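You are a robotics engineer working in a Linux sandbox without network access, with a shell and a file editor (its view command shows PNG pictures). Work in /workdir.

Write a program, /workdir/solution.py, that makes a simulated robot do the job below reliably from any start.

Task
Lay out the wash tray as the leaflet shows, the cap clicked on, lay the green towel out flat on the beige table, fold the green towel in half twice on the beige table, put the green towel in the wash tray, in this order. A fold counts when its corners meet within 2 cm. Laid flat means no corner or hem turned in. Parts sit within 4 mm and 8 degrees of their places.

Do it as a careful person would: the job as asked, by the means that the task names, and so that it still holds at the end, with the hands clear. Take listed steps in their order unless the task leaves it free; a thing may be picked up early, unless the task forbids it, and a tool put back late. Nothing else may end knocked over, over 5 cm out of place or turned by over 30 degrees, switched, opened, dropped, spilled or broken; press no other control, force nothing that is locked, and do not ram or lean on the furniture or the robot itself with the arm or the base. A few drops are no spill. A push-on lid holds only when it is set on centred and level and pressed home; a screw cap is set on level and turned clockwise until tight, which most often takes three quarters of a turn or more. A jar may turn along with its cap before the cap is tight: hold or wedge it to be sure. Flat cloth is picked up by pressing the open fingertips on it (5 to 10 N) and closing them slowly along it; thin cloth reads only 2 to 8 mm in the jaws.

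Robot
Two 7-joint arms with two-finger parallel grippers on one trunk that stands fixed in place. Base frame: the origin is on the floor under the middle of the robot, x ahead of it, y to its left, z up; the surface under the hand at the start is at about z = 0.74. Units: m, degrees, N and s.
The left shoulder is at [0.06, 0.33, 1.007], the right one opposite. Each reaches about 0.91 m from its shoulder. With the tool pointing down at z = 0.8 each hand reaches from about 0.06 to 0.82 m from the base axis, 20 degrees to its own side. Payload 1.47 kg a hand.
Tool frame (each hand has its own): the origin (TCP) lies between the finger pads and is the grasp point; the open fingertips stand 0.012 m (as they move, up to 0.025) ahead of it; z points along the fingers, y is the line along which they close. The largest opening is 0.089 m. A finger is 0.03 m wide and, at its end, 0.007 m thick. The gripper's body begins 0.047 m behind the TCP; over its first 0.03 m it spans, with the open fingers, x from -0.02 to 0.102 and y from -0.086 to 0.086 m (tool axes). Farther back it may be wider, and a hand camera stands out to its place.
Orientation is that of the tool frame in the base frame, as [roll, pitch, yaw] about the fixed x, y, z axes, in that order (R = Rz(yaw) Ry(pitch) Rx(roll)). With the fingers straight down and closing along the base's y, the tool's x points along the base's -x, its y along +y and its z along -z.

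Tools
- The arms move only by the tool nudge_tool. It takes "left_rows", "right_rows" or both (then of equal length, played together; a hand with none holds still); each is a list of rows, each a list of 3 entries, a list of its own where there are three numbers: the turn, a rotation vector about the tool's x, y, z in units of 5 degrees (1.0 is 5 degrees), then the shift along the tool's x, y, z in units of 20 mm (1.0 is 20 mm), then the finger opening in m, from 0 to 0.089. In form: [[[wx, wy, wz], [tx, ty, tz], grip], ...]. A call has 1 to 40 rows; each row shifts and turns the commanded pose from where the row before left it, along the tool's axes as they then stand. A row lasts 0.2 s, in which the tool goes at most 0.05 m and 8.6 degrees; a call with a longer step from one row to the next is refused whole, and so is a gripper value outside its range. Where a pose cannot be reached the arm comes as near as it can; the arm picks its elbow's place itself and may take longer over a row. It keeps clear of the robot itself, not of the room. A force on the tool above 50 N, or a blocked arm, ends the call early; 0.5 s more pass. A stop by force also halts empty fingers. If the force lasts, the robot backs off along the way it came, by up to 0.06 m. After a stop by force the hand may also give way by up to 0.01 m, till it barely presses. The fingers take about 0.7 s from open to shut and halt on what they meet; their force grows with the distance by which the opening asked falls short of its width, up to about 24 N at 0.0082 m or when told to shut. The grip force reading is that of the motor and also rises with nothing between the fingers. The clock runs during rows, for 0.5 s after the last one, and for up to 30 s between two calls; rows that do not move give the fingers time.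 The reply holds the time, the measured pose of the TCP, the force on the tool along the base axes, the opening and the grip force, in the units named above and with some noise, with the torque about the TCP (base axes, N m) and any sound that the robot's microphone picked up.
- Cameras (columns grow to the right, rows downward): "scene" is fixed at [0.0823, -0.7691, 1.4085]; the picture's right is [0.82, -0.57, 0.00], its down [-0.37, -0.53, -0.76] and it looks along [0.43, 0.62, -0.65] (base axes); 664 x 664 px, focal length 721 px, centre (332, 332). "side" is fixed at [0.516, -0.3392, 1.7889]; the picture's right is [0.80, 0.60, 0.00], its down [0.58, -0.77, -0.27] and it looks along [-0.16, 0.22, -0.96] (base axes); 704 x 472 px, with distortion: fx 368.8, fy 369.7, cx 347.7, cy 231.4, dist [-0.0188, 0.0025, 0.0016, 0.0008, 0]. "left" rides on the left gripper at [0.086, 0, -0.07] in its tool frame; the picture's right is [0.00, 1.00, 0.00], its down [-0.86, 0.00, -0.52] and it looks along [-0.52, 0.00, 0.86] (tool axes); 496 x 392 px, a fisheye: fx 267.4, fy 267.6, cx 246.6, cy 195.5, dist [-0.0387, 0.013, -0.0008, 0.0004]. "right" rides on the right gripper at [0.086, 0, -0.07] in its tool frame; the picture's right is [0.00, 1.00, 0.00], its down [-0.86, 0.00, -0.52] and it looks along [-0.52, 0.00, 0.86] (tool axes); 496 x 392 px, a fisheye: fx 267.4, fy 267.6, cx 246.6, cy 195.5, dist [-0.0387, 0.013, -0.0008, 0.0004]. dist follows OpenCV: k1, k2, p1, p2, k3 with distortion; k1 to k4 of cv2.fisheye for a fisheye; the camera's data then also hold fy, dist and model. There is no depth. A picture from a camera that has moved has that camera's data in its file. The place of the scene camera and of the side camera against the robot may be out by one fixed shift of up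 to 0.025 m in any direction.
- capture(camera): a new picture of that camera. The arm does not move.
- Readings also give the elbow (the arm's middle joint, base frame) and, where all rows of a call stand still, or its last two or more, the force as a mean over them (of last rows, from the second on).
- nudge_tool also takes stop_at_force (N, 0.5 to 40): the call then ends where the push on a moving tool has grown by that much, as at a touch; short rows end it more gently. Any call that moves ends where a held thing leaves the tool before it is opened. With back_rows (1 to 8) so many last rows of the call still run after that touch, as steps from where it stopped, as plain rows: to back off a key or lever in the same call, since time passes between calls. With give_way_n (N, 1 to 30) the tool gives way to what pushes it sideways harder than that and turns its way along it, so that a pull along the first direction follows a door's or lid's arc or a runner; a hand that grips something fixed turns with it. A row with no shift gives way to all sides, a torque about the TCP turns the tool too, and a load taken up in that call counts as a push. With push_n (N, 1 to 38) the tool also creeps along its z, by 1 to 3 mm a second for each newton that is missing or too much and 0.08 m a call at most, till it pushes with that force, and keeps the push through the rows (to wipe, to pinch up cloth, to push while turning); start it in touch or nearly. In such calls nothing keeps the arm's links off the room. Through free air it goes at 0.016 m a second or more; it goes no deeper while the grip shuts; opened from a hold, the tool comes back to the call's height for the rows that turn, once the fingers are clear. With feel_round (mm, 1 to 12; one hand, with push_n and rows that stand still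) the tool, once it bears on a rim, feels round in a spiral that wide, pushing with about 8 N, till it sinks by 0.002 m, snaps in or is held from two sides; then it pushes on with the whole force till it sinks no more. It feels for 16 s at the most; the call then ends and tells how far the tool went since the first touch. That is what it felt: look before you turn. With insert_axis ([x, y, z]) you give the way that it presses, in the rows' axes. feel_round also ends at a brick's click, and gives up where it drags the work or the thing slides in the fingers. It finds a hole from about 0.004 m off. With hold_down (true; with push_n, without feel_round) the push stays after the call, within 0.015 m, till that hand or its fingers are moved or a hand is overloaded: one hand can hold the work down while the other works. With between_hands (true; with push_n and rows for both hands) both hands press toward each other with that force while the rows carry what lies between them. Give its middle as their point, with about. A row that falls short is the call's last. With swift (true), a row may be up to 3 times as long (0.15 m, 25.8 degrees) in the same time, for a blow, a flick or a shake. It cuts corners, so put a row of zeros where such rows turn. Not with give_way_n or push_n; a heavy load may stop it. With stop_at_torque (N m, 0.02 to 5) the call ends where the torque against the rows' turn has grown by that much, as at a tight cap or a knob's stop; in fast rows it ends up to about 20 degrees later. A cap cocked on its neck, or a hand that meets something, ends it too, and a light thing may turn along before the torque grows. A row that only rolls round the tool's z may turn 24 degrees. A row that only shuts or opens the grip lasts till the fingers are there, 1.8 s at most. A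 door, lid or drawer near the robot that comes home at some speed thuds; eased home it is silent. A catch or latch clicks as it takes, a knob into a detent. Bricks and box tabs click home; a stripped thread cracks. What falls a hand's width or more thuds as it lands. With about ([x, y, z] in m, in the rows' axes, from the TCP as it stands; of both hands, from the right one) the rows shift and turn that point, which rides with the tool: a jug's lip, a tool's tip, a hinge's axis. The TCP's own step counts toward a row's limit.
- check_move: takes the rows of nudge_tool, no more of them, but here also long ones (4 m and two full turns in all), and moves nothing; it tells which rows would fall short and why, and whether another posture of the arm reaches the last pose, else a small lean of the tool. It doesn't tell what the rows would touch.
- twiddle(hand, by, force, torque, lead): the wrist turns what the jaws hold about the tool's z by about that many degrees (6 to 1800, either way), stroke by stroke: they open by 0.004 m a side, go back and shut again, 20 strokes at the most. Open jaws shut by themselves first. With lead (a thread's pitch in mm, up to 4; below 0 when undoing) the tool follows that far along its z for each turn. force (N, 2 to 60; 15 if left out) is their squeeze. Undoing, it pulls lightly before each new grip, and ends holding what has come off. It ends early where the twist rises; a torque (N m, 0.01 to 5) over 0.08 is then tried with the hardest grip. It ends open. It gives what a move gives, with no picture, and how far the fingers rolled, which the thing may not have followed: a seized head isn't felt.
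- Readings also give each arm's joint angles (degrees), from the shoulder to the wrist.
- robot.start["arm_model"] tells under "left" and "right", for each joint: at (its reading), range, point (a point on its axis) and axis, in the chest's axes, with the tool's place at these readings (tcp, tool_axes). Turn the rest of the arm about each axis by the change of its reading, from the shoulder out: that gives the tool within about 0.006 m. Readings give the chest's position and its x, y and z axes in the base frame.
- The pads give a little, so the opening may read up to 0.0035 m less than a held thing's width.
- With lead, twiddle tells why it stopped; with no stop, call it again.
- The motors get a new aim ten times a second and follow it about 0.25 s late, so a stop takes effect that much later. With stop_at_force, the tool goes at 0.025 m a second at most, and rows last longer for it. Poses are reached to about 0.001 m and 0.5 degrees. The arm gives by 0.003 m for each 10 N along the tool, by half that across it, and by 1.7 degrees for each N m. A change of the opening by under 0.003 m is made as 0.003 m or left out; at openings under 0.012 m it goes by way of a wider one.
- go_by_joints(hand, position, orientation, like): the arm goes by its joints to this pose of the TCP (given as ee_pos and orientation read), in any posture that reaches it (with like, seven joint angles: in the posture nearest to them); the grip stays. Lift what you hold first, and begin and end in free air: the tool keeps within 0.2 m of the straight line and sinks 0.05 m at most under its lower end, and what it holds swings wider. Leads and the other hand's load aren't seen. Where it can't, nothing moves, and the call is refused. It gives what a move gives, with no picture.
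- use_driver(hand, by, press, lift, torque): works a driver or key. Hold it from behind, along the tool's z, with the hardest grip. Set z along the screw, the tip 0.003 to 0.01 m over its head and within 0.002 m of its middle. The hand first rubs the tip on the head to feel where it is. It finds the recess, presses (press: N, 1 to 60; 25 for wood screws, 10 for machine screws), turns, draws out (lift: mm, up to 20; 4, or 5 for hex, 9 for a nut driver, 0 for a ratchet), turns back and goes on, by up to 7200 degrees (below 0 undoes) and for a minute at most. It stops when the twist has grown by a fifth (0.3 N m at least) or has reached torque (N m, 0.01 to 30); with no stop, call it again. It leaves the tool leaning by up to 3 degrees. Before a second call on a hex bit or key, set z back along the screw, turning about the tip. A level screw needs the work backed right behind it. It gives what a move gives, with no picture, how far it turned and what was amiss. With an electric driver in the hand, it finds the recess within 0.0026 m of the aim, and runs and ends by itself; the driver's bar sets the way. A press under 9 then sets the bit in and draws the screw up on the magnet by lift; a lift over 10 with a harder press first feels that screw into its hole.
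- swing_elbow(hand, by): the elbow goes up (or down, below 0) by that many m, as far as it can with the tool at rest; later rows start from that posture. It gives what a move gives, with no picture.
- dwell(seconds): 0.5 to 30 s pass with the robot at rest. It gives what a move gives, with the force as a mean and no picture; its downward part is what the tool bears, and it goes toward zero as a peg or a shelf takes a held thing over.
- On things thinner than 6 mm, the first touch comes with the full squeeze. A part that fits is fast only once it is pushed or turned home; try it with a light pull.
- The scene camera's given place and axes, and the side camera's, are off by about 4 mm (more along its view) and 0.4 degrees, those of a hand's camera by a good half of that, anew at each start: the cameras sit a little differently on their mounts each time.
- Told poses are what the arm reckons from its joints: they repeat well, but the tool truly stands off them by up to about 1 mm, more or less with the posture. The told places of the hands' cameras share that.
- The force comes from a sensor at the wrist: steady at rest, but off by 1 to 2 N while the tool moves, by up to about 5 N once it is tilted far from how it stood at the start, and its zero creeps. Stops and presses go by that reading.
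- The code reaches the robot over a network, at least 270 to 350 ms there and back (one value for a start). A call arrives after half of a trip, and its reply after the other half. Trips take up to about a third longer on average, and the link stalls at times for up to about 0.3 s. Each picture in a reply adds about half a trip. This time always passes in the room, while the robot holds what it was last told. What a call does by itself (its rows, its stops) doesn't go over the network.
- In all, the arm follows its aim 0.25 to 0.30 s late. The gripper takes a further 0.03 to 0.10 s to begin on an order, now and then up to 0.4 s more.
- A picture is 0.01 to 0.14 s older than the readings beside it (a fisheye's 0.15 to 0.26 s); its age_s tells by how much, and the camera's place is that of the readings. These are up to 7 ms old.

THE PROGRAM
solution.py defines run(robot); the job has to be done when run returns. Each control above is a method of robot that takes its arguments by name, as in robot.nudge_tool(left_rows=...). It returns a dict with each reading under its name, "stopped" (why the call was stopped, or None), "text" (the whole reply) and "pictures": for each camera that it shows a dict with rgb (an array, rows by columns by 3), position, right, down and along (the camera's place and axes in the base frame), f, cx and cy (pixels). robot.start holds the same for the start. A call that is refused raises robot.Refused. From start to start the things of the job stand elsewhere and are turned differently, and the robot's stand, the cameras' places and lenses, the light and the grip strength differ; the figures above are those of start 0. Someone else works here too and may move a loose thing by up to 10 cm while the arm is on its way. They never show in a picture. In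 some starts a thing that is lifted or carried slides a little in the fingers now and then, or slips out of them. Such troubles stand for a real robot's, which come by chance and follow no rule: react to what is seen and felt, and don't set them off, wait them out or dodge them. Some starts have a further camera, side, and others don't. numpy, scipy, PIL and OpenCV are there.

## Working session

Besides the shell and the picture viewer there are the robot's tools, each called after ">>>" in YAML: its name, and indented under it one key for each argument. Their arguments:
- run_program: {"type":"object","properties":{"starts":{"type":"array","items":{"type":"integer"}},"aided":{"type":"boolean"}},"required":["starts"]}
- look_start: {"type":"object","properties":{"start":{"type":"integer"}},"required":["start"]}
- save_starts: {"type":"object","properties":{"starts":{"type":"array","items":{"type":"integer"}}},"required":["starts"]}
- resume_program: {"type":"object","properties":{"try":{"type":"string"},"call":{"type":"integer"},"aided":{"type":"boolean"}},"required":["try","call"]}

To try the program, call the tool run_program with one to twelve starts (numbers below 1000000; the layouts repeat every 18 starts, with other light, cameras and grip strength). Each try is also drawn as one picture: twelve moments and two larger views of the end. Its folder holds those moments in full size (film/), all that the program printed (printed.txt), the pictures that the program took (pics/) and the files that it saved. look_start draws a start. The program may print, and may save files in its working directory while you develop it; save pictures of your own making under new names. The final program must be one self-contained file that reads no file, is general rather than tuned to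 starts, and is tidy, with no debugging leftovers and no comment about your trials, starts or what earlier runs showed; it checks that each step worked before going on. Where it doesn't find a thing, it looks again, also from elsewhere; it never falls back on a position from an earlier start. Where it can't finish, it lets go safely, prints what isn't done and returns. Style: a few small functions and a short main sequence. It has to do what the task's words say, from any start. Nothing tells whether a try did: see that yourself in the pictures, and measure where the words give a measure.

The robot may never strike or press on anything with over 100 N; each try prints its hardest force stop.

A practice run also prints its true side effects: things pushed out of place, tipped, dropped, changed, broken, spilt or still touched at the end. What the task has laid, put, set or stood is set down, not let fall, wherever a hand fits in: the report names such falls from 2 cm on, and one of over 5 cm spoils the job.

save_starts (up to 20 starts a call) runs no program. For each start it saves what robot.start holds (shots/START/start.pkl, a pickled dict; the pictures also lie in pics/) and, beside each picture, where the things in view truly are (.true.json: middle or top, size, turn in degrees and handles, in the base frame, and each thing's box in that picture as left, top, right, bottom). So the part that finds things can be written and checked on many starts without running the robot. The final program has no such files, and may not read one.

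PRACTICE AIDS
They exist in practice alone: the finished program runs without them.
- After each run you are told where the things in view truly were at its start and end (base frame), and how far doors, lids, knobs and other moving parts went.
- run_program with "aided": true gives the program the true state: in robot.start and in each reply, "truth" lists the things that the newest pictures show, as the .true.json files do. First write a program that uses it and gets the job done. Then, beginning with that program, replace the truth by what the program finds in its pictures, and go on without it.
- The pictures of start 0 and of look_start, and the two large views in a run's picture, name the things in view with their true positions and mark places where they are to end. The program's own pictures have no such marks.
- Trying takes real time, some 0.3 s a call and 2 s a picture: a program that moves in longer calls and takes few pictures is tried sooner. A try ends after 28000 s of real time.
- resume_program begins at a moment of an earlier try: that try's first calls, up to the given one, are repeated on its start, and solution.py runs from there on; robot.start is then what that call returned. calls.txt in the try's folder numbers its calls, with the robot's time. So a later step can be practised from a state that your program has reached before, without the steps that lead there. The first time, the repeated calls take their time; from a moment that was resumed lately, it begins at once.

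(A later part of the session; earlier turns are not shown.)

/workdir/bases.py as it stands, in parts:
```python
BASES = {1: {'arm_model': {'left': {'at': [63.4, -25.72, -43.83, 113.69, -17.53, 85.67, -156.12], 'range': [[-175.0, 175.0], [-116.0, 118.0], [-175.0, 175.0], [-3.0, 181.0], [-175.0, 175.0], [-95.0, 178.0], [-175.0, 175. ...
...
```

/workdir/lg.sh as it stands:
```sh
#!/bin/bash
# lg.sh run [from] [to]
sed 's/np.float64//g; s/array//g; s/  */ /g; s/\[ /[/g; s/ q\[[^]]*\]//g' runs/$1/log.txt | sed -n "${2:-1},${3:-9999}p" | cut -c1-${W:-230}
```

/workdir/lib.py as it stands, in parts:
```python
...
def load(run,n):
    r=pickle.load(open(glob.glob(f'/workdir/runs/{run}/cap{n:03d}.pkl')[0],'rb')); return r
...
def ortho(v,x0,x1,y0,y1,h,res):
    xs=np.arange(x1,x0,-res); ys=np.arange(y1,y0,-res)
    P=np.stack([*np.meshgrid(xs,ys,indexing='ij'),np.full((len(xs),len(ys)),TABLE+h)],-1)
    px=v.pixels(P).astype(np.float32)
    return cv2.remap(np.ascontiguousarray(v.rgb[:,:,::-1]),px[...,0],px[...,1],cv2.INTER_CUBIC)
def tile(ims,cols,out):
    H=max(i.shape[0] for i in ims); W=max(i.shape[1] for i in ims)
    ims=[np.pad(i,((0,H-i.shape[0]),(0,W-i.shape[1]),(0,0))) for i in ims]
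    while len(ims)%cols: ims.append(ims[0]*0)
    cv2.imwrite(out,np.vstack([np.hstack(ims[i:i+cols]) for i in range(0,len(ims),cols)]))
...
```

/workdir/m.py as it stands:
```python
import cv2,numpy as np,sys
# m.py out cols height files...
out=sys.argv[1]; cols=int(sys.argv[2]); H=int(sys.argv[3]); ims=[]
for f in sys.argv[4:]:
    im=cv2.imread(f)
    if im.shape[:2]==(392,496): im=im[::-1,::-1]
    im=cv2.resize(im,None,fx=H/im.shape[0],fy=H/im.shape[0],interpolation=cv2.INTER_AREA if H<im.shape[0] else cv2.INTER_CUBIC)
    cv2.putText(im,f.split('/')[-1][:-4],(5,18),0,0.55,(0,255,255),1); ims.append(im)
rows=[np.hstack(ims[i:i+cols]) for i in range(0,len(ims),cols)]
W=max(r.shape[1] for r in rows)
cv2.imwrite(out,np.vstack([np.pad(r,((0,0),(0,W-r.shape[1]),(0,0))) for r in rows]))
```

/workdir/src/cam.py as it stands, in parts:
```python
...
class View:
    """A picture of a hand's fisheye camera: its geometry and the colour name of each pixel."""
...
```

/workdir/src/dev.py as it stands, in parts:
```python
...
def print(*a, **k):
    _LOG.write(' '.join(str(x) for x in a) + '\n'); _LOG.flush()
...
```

```bash
cd /workdir; r=$(ls -t runs | head -1); echo == $r; W=260 ./lg.sh $r; python3 m.py v/a.png 4 400 runs/$r/pics/*_{scene,right,left}.png
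```

```text
== 012_start11
 TRUE towel [[0.551, -0.179, 0.746], [0.666, -0.245, 0.761], [0.47, 0.071, 0.748], [0.641, 0.202, 0.745]] 0.788 0.52 
 #1 capture scene real 269 took 1.9
 #2 569.3 (1.8) dwell {'seconds': 0.5} 
base 11 [0.4959 -0.3882 0. 0.05 ]
 #3 capture right real 273 took 1.9
 #4 capture scene real 275 took 1.9
{'right': (-87.39743779750019), 'left': (165.6308026649554)}
 #5 572.8 (3.1) go_by r [0.6654, -0.2278, 1.0098] F[0.1, 0.3, -0.2] g88.8/0 
 #6 574.8 (3.4) nudge r [0.6649, -0.2258, 0.7942] F[0.0, -0.1, -0.2] g39.6/0 
 #7 577.3 (7.7) nudge {'stop_at_force': 3} r [0.6651, -0.227, 0.7643] F[0.3, 0.1, 0.4] g39.6/1 STOP
 TRUE towel [[0.551, -0.179, 0.746], [0.67, -0.243, 0.75], [0.47, 0.072, 0.748], [0.641, 0.202, 0.745]] 0.781 0.51 
 #8 581.8 (16.4) go_by l [0.4873, 0.0666, 1.0094] F[-0.2, 0.4, 0.3] g40.4/0 
 TRUE towel [[0.551, -0.179, 0.746], [0.669, -0.243, 0.75], [0.47, 0.072, 0.748], [0.641, 0.202, 0.745]] 0.781 0.51 
 #9 583.9 (8.0) nudge l [0.4873, 0.0669, 0.7951] F[-0.1, 0.6, 0.3] g40.4/0 
 #10 586.3 (9.9) nudge {'stop_at_force': 3} l [0.4881, 0.0662, 0.7684] F[0.4, 0.4, 1.8] g40.4/0 STOP
 TRUE towel [[0.551, -0.179, 0.746], [0.669, -0.243, 0.75], [0.47, 0.07, 0.745], [0.641, 0.202, 0.745]] 0.781 0.51 
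 #11 587.5 (5.4) nudge {'push_n': 7} l [0.4879, 0.0663, 0.7673] F[-0.36, 0.89, 4.17] g40.4/0 r [0.6656, -0.2268, 0.7641] F[-2.43, -0.33, 5.21] g40.4/2 
 TRUE towel [[0.551, -0.179, 0.746], [0.669, -0.243, 0.75], [0.47, 0.07, 0.744], [0.641, 0.202, 0.745]] 0.781 0.51 
 #12 595.4 (45.7) nudge {'push_n': 7} l [0.4891, 0.0656, 0.7678] F[-0.17, -0.08, 6.95] g5.6/5 r [0.665, -0.2261, 0.7648] F[-3.02, -0.34, 7.25] g6.4/7 
 TRUE towel [[0.551, -0.179, 0.746], [0.666, -0.24, 0.759], [0.473, 0.07, 0.755], [0.641, 0.202, 0.745]] 0.787 0.48 
 #13 598.7 (24.0) nudge l [0.6165, 0.142, 1.0646] F[-0.1, 0.1, 0.1] g5.2/4 r [0.6159, -0.19, 1.0666] F[0.2, 0.0, -0.7] g6.0/5 
 TRUE towel [[0.572, -0.191, 0.92], [0.606, -0.2, 1.061], [0.605, 0.155, 1.052], [0.639, 0.121, 0.794]] 1.084 0.22 
 #14 600.4 (12.5) nudge {'stop_at_force': 2.5} l [0.6169, 0.1527, 1.0663] F[-0.2, 0.3, 0.4] g5.2/4 r [0.6163, -0.2011, 1.0668] F[0.1, 0.3, -0.5] g6.0/5 STOP
 TRUE towel [[0.628, -0.214, 0.824], [0.61, -0.208, 1.067], [0.605, 0.166, 1.054], [0.671, 0.143, 0.798]] 1.085 0.16 
span 0.3538008620679153
 #15 capture scene real 415 took 4.5
 TRUE towel [[0.632, -0.231, 0.827], [0.61, -0.207, 1.067], [0.605, 0.166, 1.054], [0.599, 0.155, 0.8]] 1.085 0.15 
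 #16 605.6 (23.9) nudge l [0.3497, 0.1523, 0.7751] F[-0.1, 0.5, 0.3] g5.2/3 r [0.3499, -0.1955, 0.7751] F[0.3, 0.2, 0.0] g6.0/5 
 TRUE towel [[0.581, -0.223, 0.743], [0.344, -0.202, 0.775], [0.338, 0.165, 0.762], [0.605, 0.174, 0.743]] 0.793 0.91 
 #17 capture scene real 442 took 2.9
 TRUE towel [[0.581, -0.223, 0.743], [0.344, -0.202, 0.775], [0.338, 0.164, 0.762], [0.605, 0.174, 0.743]] 0.793 0.91 
 #18 608.4 (9.5) nudge l [0.3501, 0.1519, 0.7746] F[-0.12, 0.55, 0.19] g40.0/0 r [0.3501, -0.1956, 0.775] F[0.3, 0.1, -0.15] g40.0/0 
 TRUE towel [[0.584, -0.222, 0.743], [0.339, -0.199, 0.784], [0.341, 0.162, 0.768], [0.605, 0.174, 0.743]] 0.793 0.93 
 #19 610.7 (5.8) nudge l [0.3486, 0.152, 1.0145] F[-0.1, 0.6, -0.1] g40.0/0 r [0.3498, -0.196, 1.0153] F[0.3, 0.0, -0.3] g40.0/0 
 TRUE towel [[0.585, -0.222, 0.743], [0.324, -0.211, 0.743], [0.341, 0.162, 0.768], [0.605, 0.174, 0.743]] 0.768 0.95 
 #20 614.6 (4.6) go_by l [0.3604, 0.4001, 1.0999] F[-0.4, 0.4, 0.2] g40.0/0 
 #21 618.1 (4.1) go_by r [0.4754, -0.0176, 1.0598] F[0.0, 0.6, -0.2] g40.0/0 
 #22 619.7 (2.1) nudge r [0.4761, -0.0185, 1.06] F[0.1, 0.6, -0.2] g88.8/0 
 #23 capture right real 471 took 2.4
 #24 capture scene real 473 took 1.9
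tray frame [[0.089, 0.166], [-0.172, 0.177], [-0.154, 0.55], [0.11, 0.562]] dists [(0.261), (0.374), (0.265), (0.397), (0.456), (0.477)]
 #25 623.3 (3.2) go_by r [0.571, -0.2047, 1.0101] F[0.3, 0.0, 0.0] g88.8/0 
 #26 625.2 (2.2) nudge r [0.5709, -0.2041, 0.7954] F[0.2, 0.0, 0.1] g39.6/0 
 #27 627.6 (5.2) nudge {'stop_at_force': 3} r [0.5714, -0.2036, 0.7681] F[0.0, 0.0, 1.5] g39.6/0 STOP
 #28 630.5 (10.0) go_by l [0.5894, 0.156, 1.0097] F[-0.3, 0.8, 0.2] g40.0/0 
 #29 632.6 (7.2) nudge l [0.5885, 0.1554, 0.795] F[-0.4, 0.7, 0.5] g40.0/0 
 #30 635.0 (8.1) nudge {'stop_at_force': 3} l [0.5889, 0.1553, 0.7683] F[-0.3, 0.6, 2.2] g40.0/1 STOP
 TRUE towel [[0.585, -0.222, 0.743], [0.324, -0.211, 0.743], [0.342, 0.162, 0.768], [0.605, 0.173, 0.743]] 0.768 0.95 
 #31 636.3 (5.0) nudge {'push_n': 7} l [0.5892, 0.1552, 0.7675] F[-0.59, 0.8, 4.52] g40.4/2 r [0.5719, -0.2035, 0.7671] F[-0.62, -0.23, 4.44] g40.0/2 
 #32 643.5 (30.4) nudge {'push_n': 7} l [0.5896, 0.1547, 0.768] F[-1.38, 0.37, 7.02] g4.4/27 r [0.5722, -0.2032, 0.7679] F[-1.59, 0.41, 7.13] g6.4/6 
 TRUE towel [[0.573, -0.221, 0.741], [0.329, -0.216, 0.743], [0.362, 0.166, 0.769], [0.592, 0.172, 0.742]] 0.769 0.92 
 #33 649.0 (25.9) nudge l [0.3512, 0.1431, 0.7747] F[0.1, 0.7, 2.4] g4.4/28 r [0.3371, -0.1931, 0.7733] F[0.1, 0.3, 2.0] g6.4/6 
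 TRUE towel [[0.338, -0.21, 0.747], [0.329, -0.216, 0.742], [0.359, 0.173, 0.742], [0.354, 0.16, 0.749]] 0.768 0.44 
 #34 capture scene real 573 took 2.7
 TRUE towel [[0.338, -0.21, 0.747], [0.329, -0.216, 0.742], [0.359, 0.173, 0.742], [0.353, 0.161, 0.749]] 0.768 0.44 
 #35 capture right real 576 took 3.1
 TRUE towel [[0.338, -0.21, 0.747], [0.329, -0.216, 0.742], [0.358, 0.173, 0.742], [0.353, 0.161, 0.749]] 0.768 0.44 
 #36 652.2 (7.4) nudge l [0.3514, 0.1437, 0.7736] F[-0.4, 0.46, 1.26] g40.4/0 r [0.3361, -0.1931, 0.7733] F[-0.04, 0.12, 1.17] g40.0/0 
 TRUE towel [[0.353, -0.211, 0.749], [0.343, -0.217, 0.743], [0.378, 0.171, 0.743], [0.353, 0.161, 0.761]] 0.774 0.44 
 #37 654.5 (6.1) nudge l [0.3514, 0.144, 1.0136] F[0.1, 0.5, 0.2] g40.4/0 r [0.337, -0.1934, 1.012] F[0.5, 0.2, -0.6] g40.0/0 
 TRUE towel [[0.313, -0.209, 0.749], [0.342, -0.217, 0.743], [0.373, 0.176, 0.747], [0.329, 0.169, 0.744]] 0.76 0.53 
 #38 657.5 (3.7) go_by l [0.3595, 0.4006, 1.0999] F[0.0, 0.4, 0.4] g40.4/0 
 #39 660.2 (2.7) go_by r [0.4756, -0.0181, 1.0598] F[0.2, 0.5, -0.1] g40.0/0 
 #40 661.8 (1.5) nudge r [0.4752, -0.0185, 1.0603] F[0.1, 0.7, -0.2] g88.8/0 
 #41 capture right real 599 took 1.7
 #42 capture scene real 601 took 1.7
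tray frame [[-0.183, 0.179], [-0.154, 0.171], [-0.122, 0.564], [-0.166, 0.557]] dists [(0.031), (0.394), (0.045), (0.378), (0.39), (0.386)]
 #43 665.8 (2.9) go_by r [0.3612, -0.3994, 1.0998] F[0.3, 0.7, 0.0] g88.8/0 
 #44 670.6 (5.0) go_by l [0.3668, 0.1511, 1.0099] F[-0.4, 0.6, 0.4] g40.4/0 
 #45 672.5 (1.8) nudge l [0.3668, 0.1515, 0.7945] F[-0.2, 0.5, 0.4] g40.4/0 
 #46 674.8 (3.1) nudge {'stop_at_force': 3} l [0.3675, 0.1513, 0.7706] F[-0.1, 0.8, 2.3] g40.4/0 STOP
 TRUE towel [[0.313, -0.209, 0.749], [0.342, -0.217, 0.743], [0.373, 0.175, 0.743], [0.33, 0.169, 0.745]] 0.76 0.53 
 #47 676.0 (2.5) nudge {'push_n': 7} l [0.3675, 0.151, 0.7696] F[0.12, 0.77, 4.14] g40.4/0 
 TRUE towel [[0.313, -0.209, 0.749], [0.342, -0.217, 0.743], [0.373, 0.175, 0.742], [0.33, 0.169, 0.746]] 0.76 0.53 
 #48 678.5 (5.7) nudge {'push_n': 7} l [0.368, 0.15, 0.7703] F[-0.2, -0.93, 7.02] g8.1/19 
 TRUE towel [[0.303, -0.194, 0.748], [0.332, -0.204, 0.743], [0.374, 0.154, 0.742], [0.34, 0.166, 0.743]] 0.773 0.52 
 #49 685.4 (24.8) nudge l [0.384, -0.1998, 0.7829] F[-0.4, 0.8, 8.4] g8.1/20 
 TRUE towel [[0.302, -0.195, 0.75], [0.332, -0.204, 0.743], [0.391, -0.195, 0.755], [0.353, -0.187, 0.761]] 0.79 0.26 
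 #50 capture scene real 649 took 2.6
 TRUE towel [[0.302, -0.195, 0.749], [0.332, -0.204, 0.743], [0.391, -0.195, 0.755], [0.353, -0.187, 0.761]] 0.79 0.26 
 #51 capture left real 653 took 3.4
 #52 689.8 (14.0) nudge l [0.3845, -0.2016, 0.7864] F[-0.17, 0.42, 0.52] g40.0/0 
 TRUE towel [[0.304, -0.199, 0.749], [0.332, -0.207, 0.743], [0.386, -0.191, 0.765], [0.342, -0.219, 0.782]] 0.801 0.27 
 #53 692.3 (7.6) nudge l [0.385, -0.1986, 1.0175] F[-0.4, 0.5, 0.4] g40.0/0 
 TRUE towel [[0.304, -0.199, 0.749], [0.332, -0.207, 0.743], [0.398, -0.232, 0.765], [0.351, -0.242, 0.756]] 0.789 0.28 
 #54 697.7 (6.5) go_by l [0.36, 0.4002, 1.0993] F[-0.1, 0.5, 0.2] g40.0/0 
 #55 699.5 (2.1) go_by r [0.4762, -0.1162, 1.0595] F[0.1, 0.6, -0.2] g88.8/0 
 #56 capture right real 685 took 2.0
 #57 capture scene real 687 took 1.8
tray frame [[-0.192, 0.189], [-0.164, 0.181], [-0.098, 0.156], [-0.145, 0.146]] dists [(0.03), (0.074), (0.049), (0.064), (0.101), (0.042)]
```

View /workdir/v/a.png

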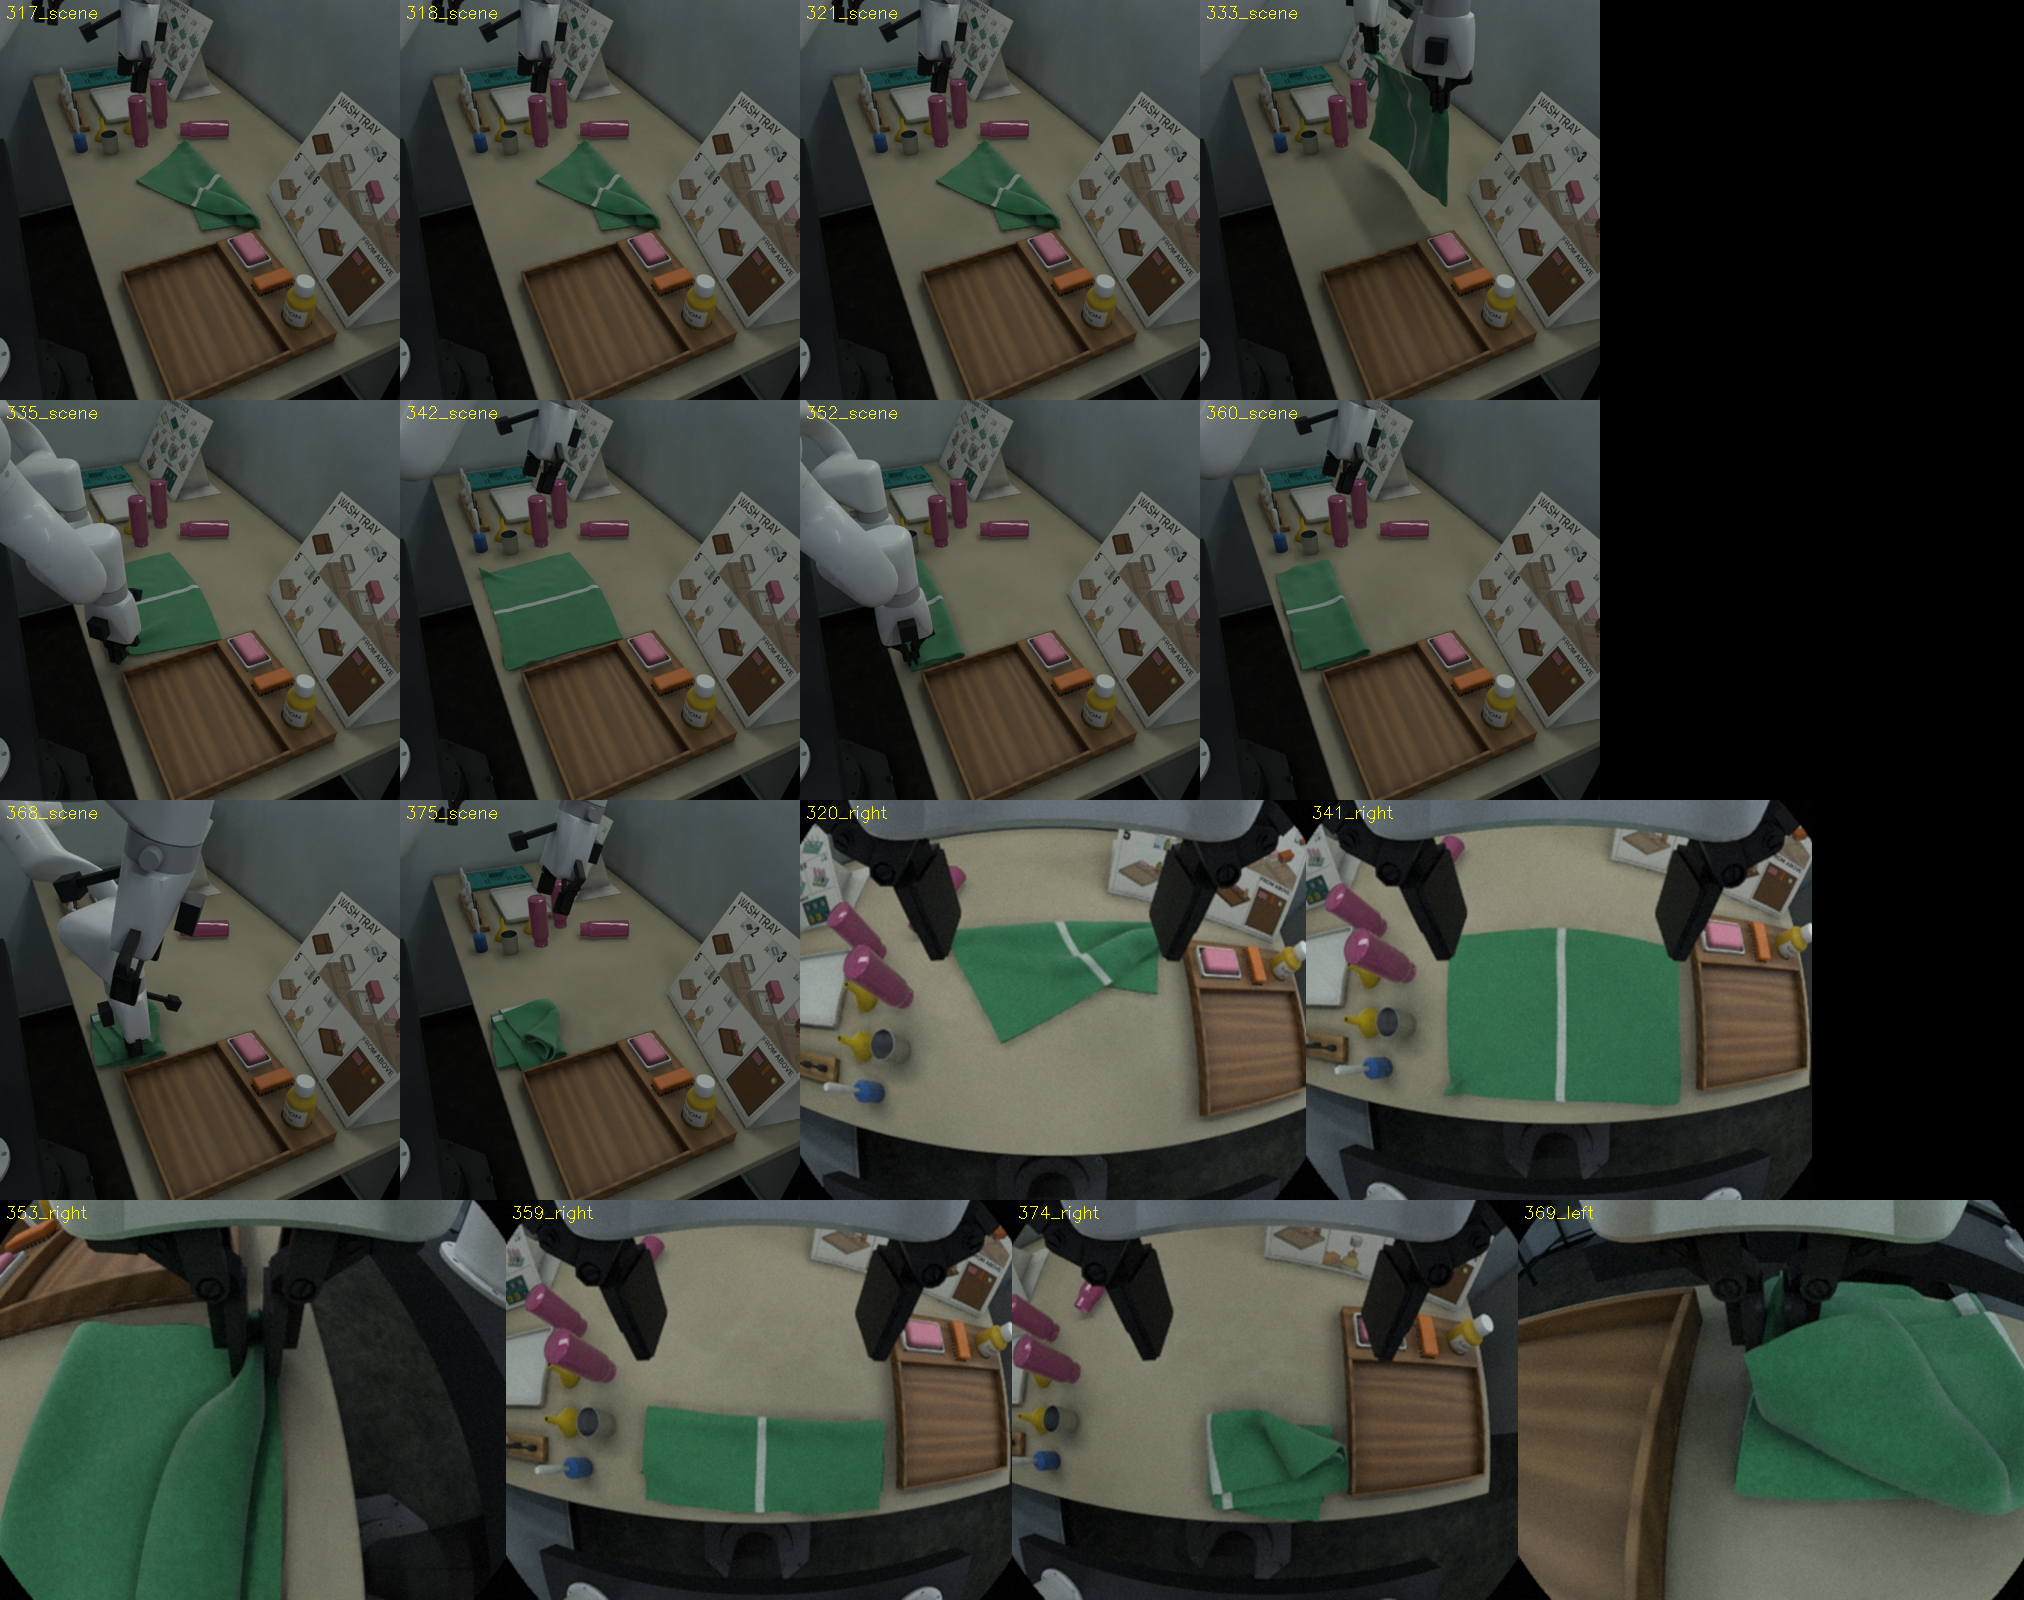

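```bash
cd /workdir && python3 - <<'E'
import json,glob,numpy as np
np.set_printoptions(precision=3,suppress=True)
for s in range(18):
    T={}
    for f in glob.glob(f'shots/{s}/pics/*.true.json'):
        for t in json.load(open(f))['things']:
            T[t['name']+(' top' if 'top' in t and 'tray' in t['name'] else '')]=t
    top=T['wash tray top']['top']; o=np.array([top[0]+.044,top[1]])
    P={n:np.array(T[n]['centre'][:2])-o for n in ['white soap dish','pink soap','orange hand scrubber','yellow lotion bottle','white push cap'] if n in T}
    lf=T.get('wash tray leaflet')
    C=np.array(T['green towel']['own_corners'])
    print(s,o,[(n.split()[-1][:4],*p.round(2).tolist()) for n,p in P.items() if p[0]<0.2], lf and ((np.array(lf['centre'][:2])-o).round(3).tolist(),lf['yaw'],lf['size']), (C[[1,3],:2]-o).round(2).tolist(), C[[1,3],2])
print(T['steel brush cup'],T['short bottle brush'],T['pink fridge bottle'])
E
```

```text
0 [ 0.395 -0.39 ] [('dish', 0.13, 0.22)] None [[-0.08, 0.31], [0.05, 0.4]] [0.755 0.753]
1 [ 0.395 -0.34 ] [('soap', 0.06, 0.24), ('scru', 0.17, 0.48)] None [[-0.1, 0.33], [0.08, 0.39]] [0.751 0.743]
2 [ 0.395 -0.39 ] [('dish', 0.12, 0.3)] None [[-0.04, 0.32], [0.11, 0.39]] [0.751 0.744]
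3 [ 0.395 -0.39 ] [('cap', 0.15, 0.25)] None [[-0.08, 0.32], [0.07, 0.39]] [0.749 0.743]
4 [ 0.495 -0.44 ] [('dish', 0.07, 0.22), ('scru', 0.16, 0.45)] None [[-0.11, 0.31], [0.07, 0.36]] [0.751 0.749]
5 [ 0.495 -0.24 ] [('dish', 0.02, 0.24), ('scru', 0.14, 0.22), ('bott', 0.18, 0.35), ('cap', 0.16, 0.54)] None [[-0.07, 0.37], [0.1, 0.38]] [0.751 0.747]
6 [ 0.395 -0.34 ] [('dish', 0.03, 0.23), ('bott', 0.14, 0.5)] None [[-0.11, 0.33], [0.08, 0.38]] [0.75  0.745]
7 [ 0.495 -0.24 ] [('dish', 0.14, 0.24), ('soap', 0.16, 0.35), ('bott', 0.19, 0.48)] None [[-0.14, 0.34], [0.04, 0.39]] [0.751 0.747]
8 [ 0.445 -0.34 ] [('dish', 0.17, 0.21), ('scru', 0.06, 0.26), ('bott', 0.19, 0.47)] ([0.355, 0.06], -90.0, [0.42, 0.193, 0.265]) [[-0.13, 0.32], [0.04, 0.38]] [0.749 0.743]
9 [ 0.395 -0.39 ] [('soap', 0.17, 0.3), ('scru', 0.16, 0.42)] ([0.348, 0.05], -95.0, [0.42, 0.193, 0.265]) [[-0.09, 0.31], [0.09, 0.36]] [0.751 0.743]
10 [ 0.445 -0.44 ] [('soap', 0.06, 0.21), ('bott', 0.19, 0.49), ('cap', 0.18, 0.58)] None [[-0.08, 0.34], [0.09, 0.39]] [0.755 0.743]
11 [ 0.495 -0.39 ] [('dish', 0.01, 0.26), ('soap', 0.16, 0.41)] None [[-0.12, 0.36], [0.02, 0.39]] [0.75  0.745]
12 [ 0.445 -0.29 ] [('dish', 0.09, 0.29), ('scru', 0.11, 0.55)] None [[-0.08, 0.29], [0.09, 0.34]] [0.754 0.747]
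13 [ 0.395 -0.39 ] [('dish', 0.02, 0.24), ('soap', 0.19, 0.48)] ([0.326, 0.045], -93.0, [0.42, 0.193, 0.265]) [[-0.14, 0.37], [0.04, 0.32]] [0.75  0.744]
14 [ 0.395 -0.39 ] [('dish', 0.14, 0.28), ('soap', 0.01, 0.28), ('bott', 0.16, 0.46)] None [[-0.12, 0.3], [0.04, 0.37]] [0.749 0.748]
15 [ 0.395 -0.34 ] [('dish', 0.19, 0.22), ('soap', 0.17, 0.48), ('scru', 0.18, 0.38), ('cap', 0.05, 0.57)] None [[-0.14, 0.33], [0.04, 0.38]] [0.754 0.743]
16 [ 0.395 -0.39 ] [('dish', 0.05, 0.28), ('soap', 0.17, 0.34), ('bott', 0.11, 0.57)] None [[-0.12, 0.35], [0.05, 0.36]] [0.75  0.743]
17 [ 0.395 -0.29 ] [('dish', 0.08, 0.27), ('scru', 0.2, 0.4), ('cap', 0.17, 0.5)] ([0.354, 0.045], -90.0, [0.42, 0.193, 0.265]) [[-0.14, 0.33], [0.04, 0.34]] [0.751 0.744]Traceback (most recent call last):
  File "<stdin>", line 13, in <module>
KeyError: 'short bottle brush'
```

```bash
cd /workdir && cat > o1.py <<'E'
exec(open('lib.py').read()); exec(open('bases.py').read().split('\n')[0])
B=BASES[11]; ims=[]
for run,n in (('012_start11',3),('012_start11',23),('012_start11',41),('012_start11',56)):
    r=load(run,n); v=View(r['pictures']['right'],np.array(B['mount']),np.float32(B['beige']['right']))
    im=ortho(v,0.27,0.72,-0.29,0.25,0.004,0.001)
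    for t in r['truth']:
        if t['name']=='green towel':
            for c in t['own_corners']: cv2.circle(im,(int((0.25-c[1])*1000),int((0.72-c[0])*1000)),3,(0,0,255),-1)
    ims.append(im)
tile(ims,2,'v/a.png')
E
python3 o1.py
```

```text
(no output)
```

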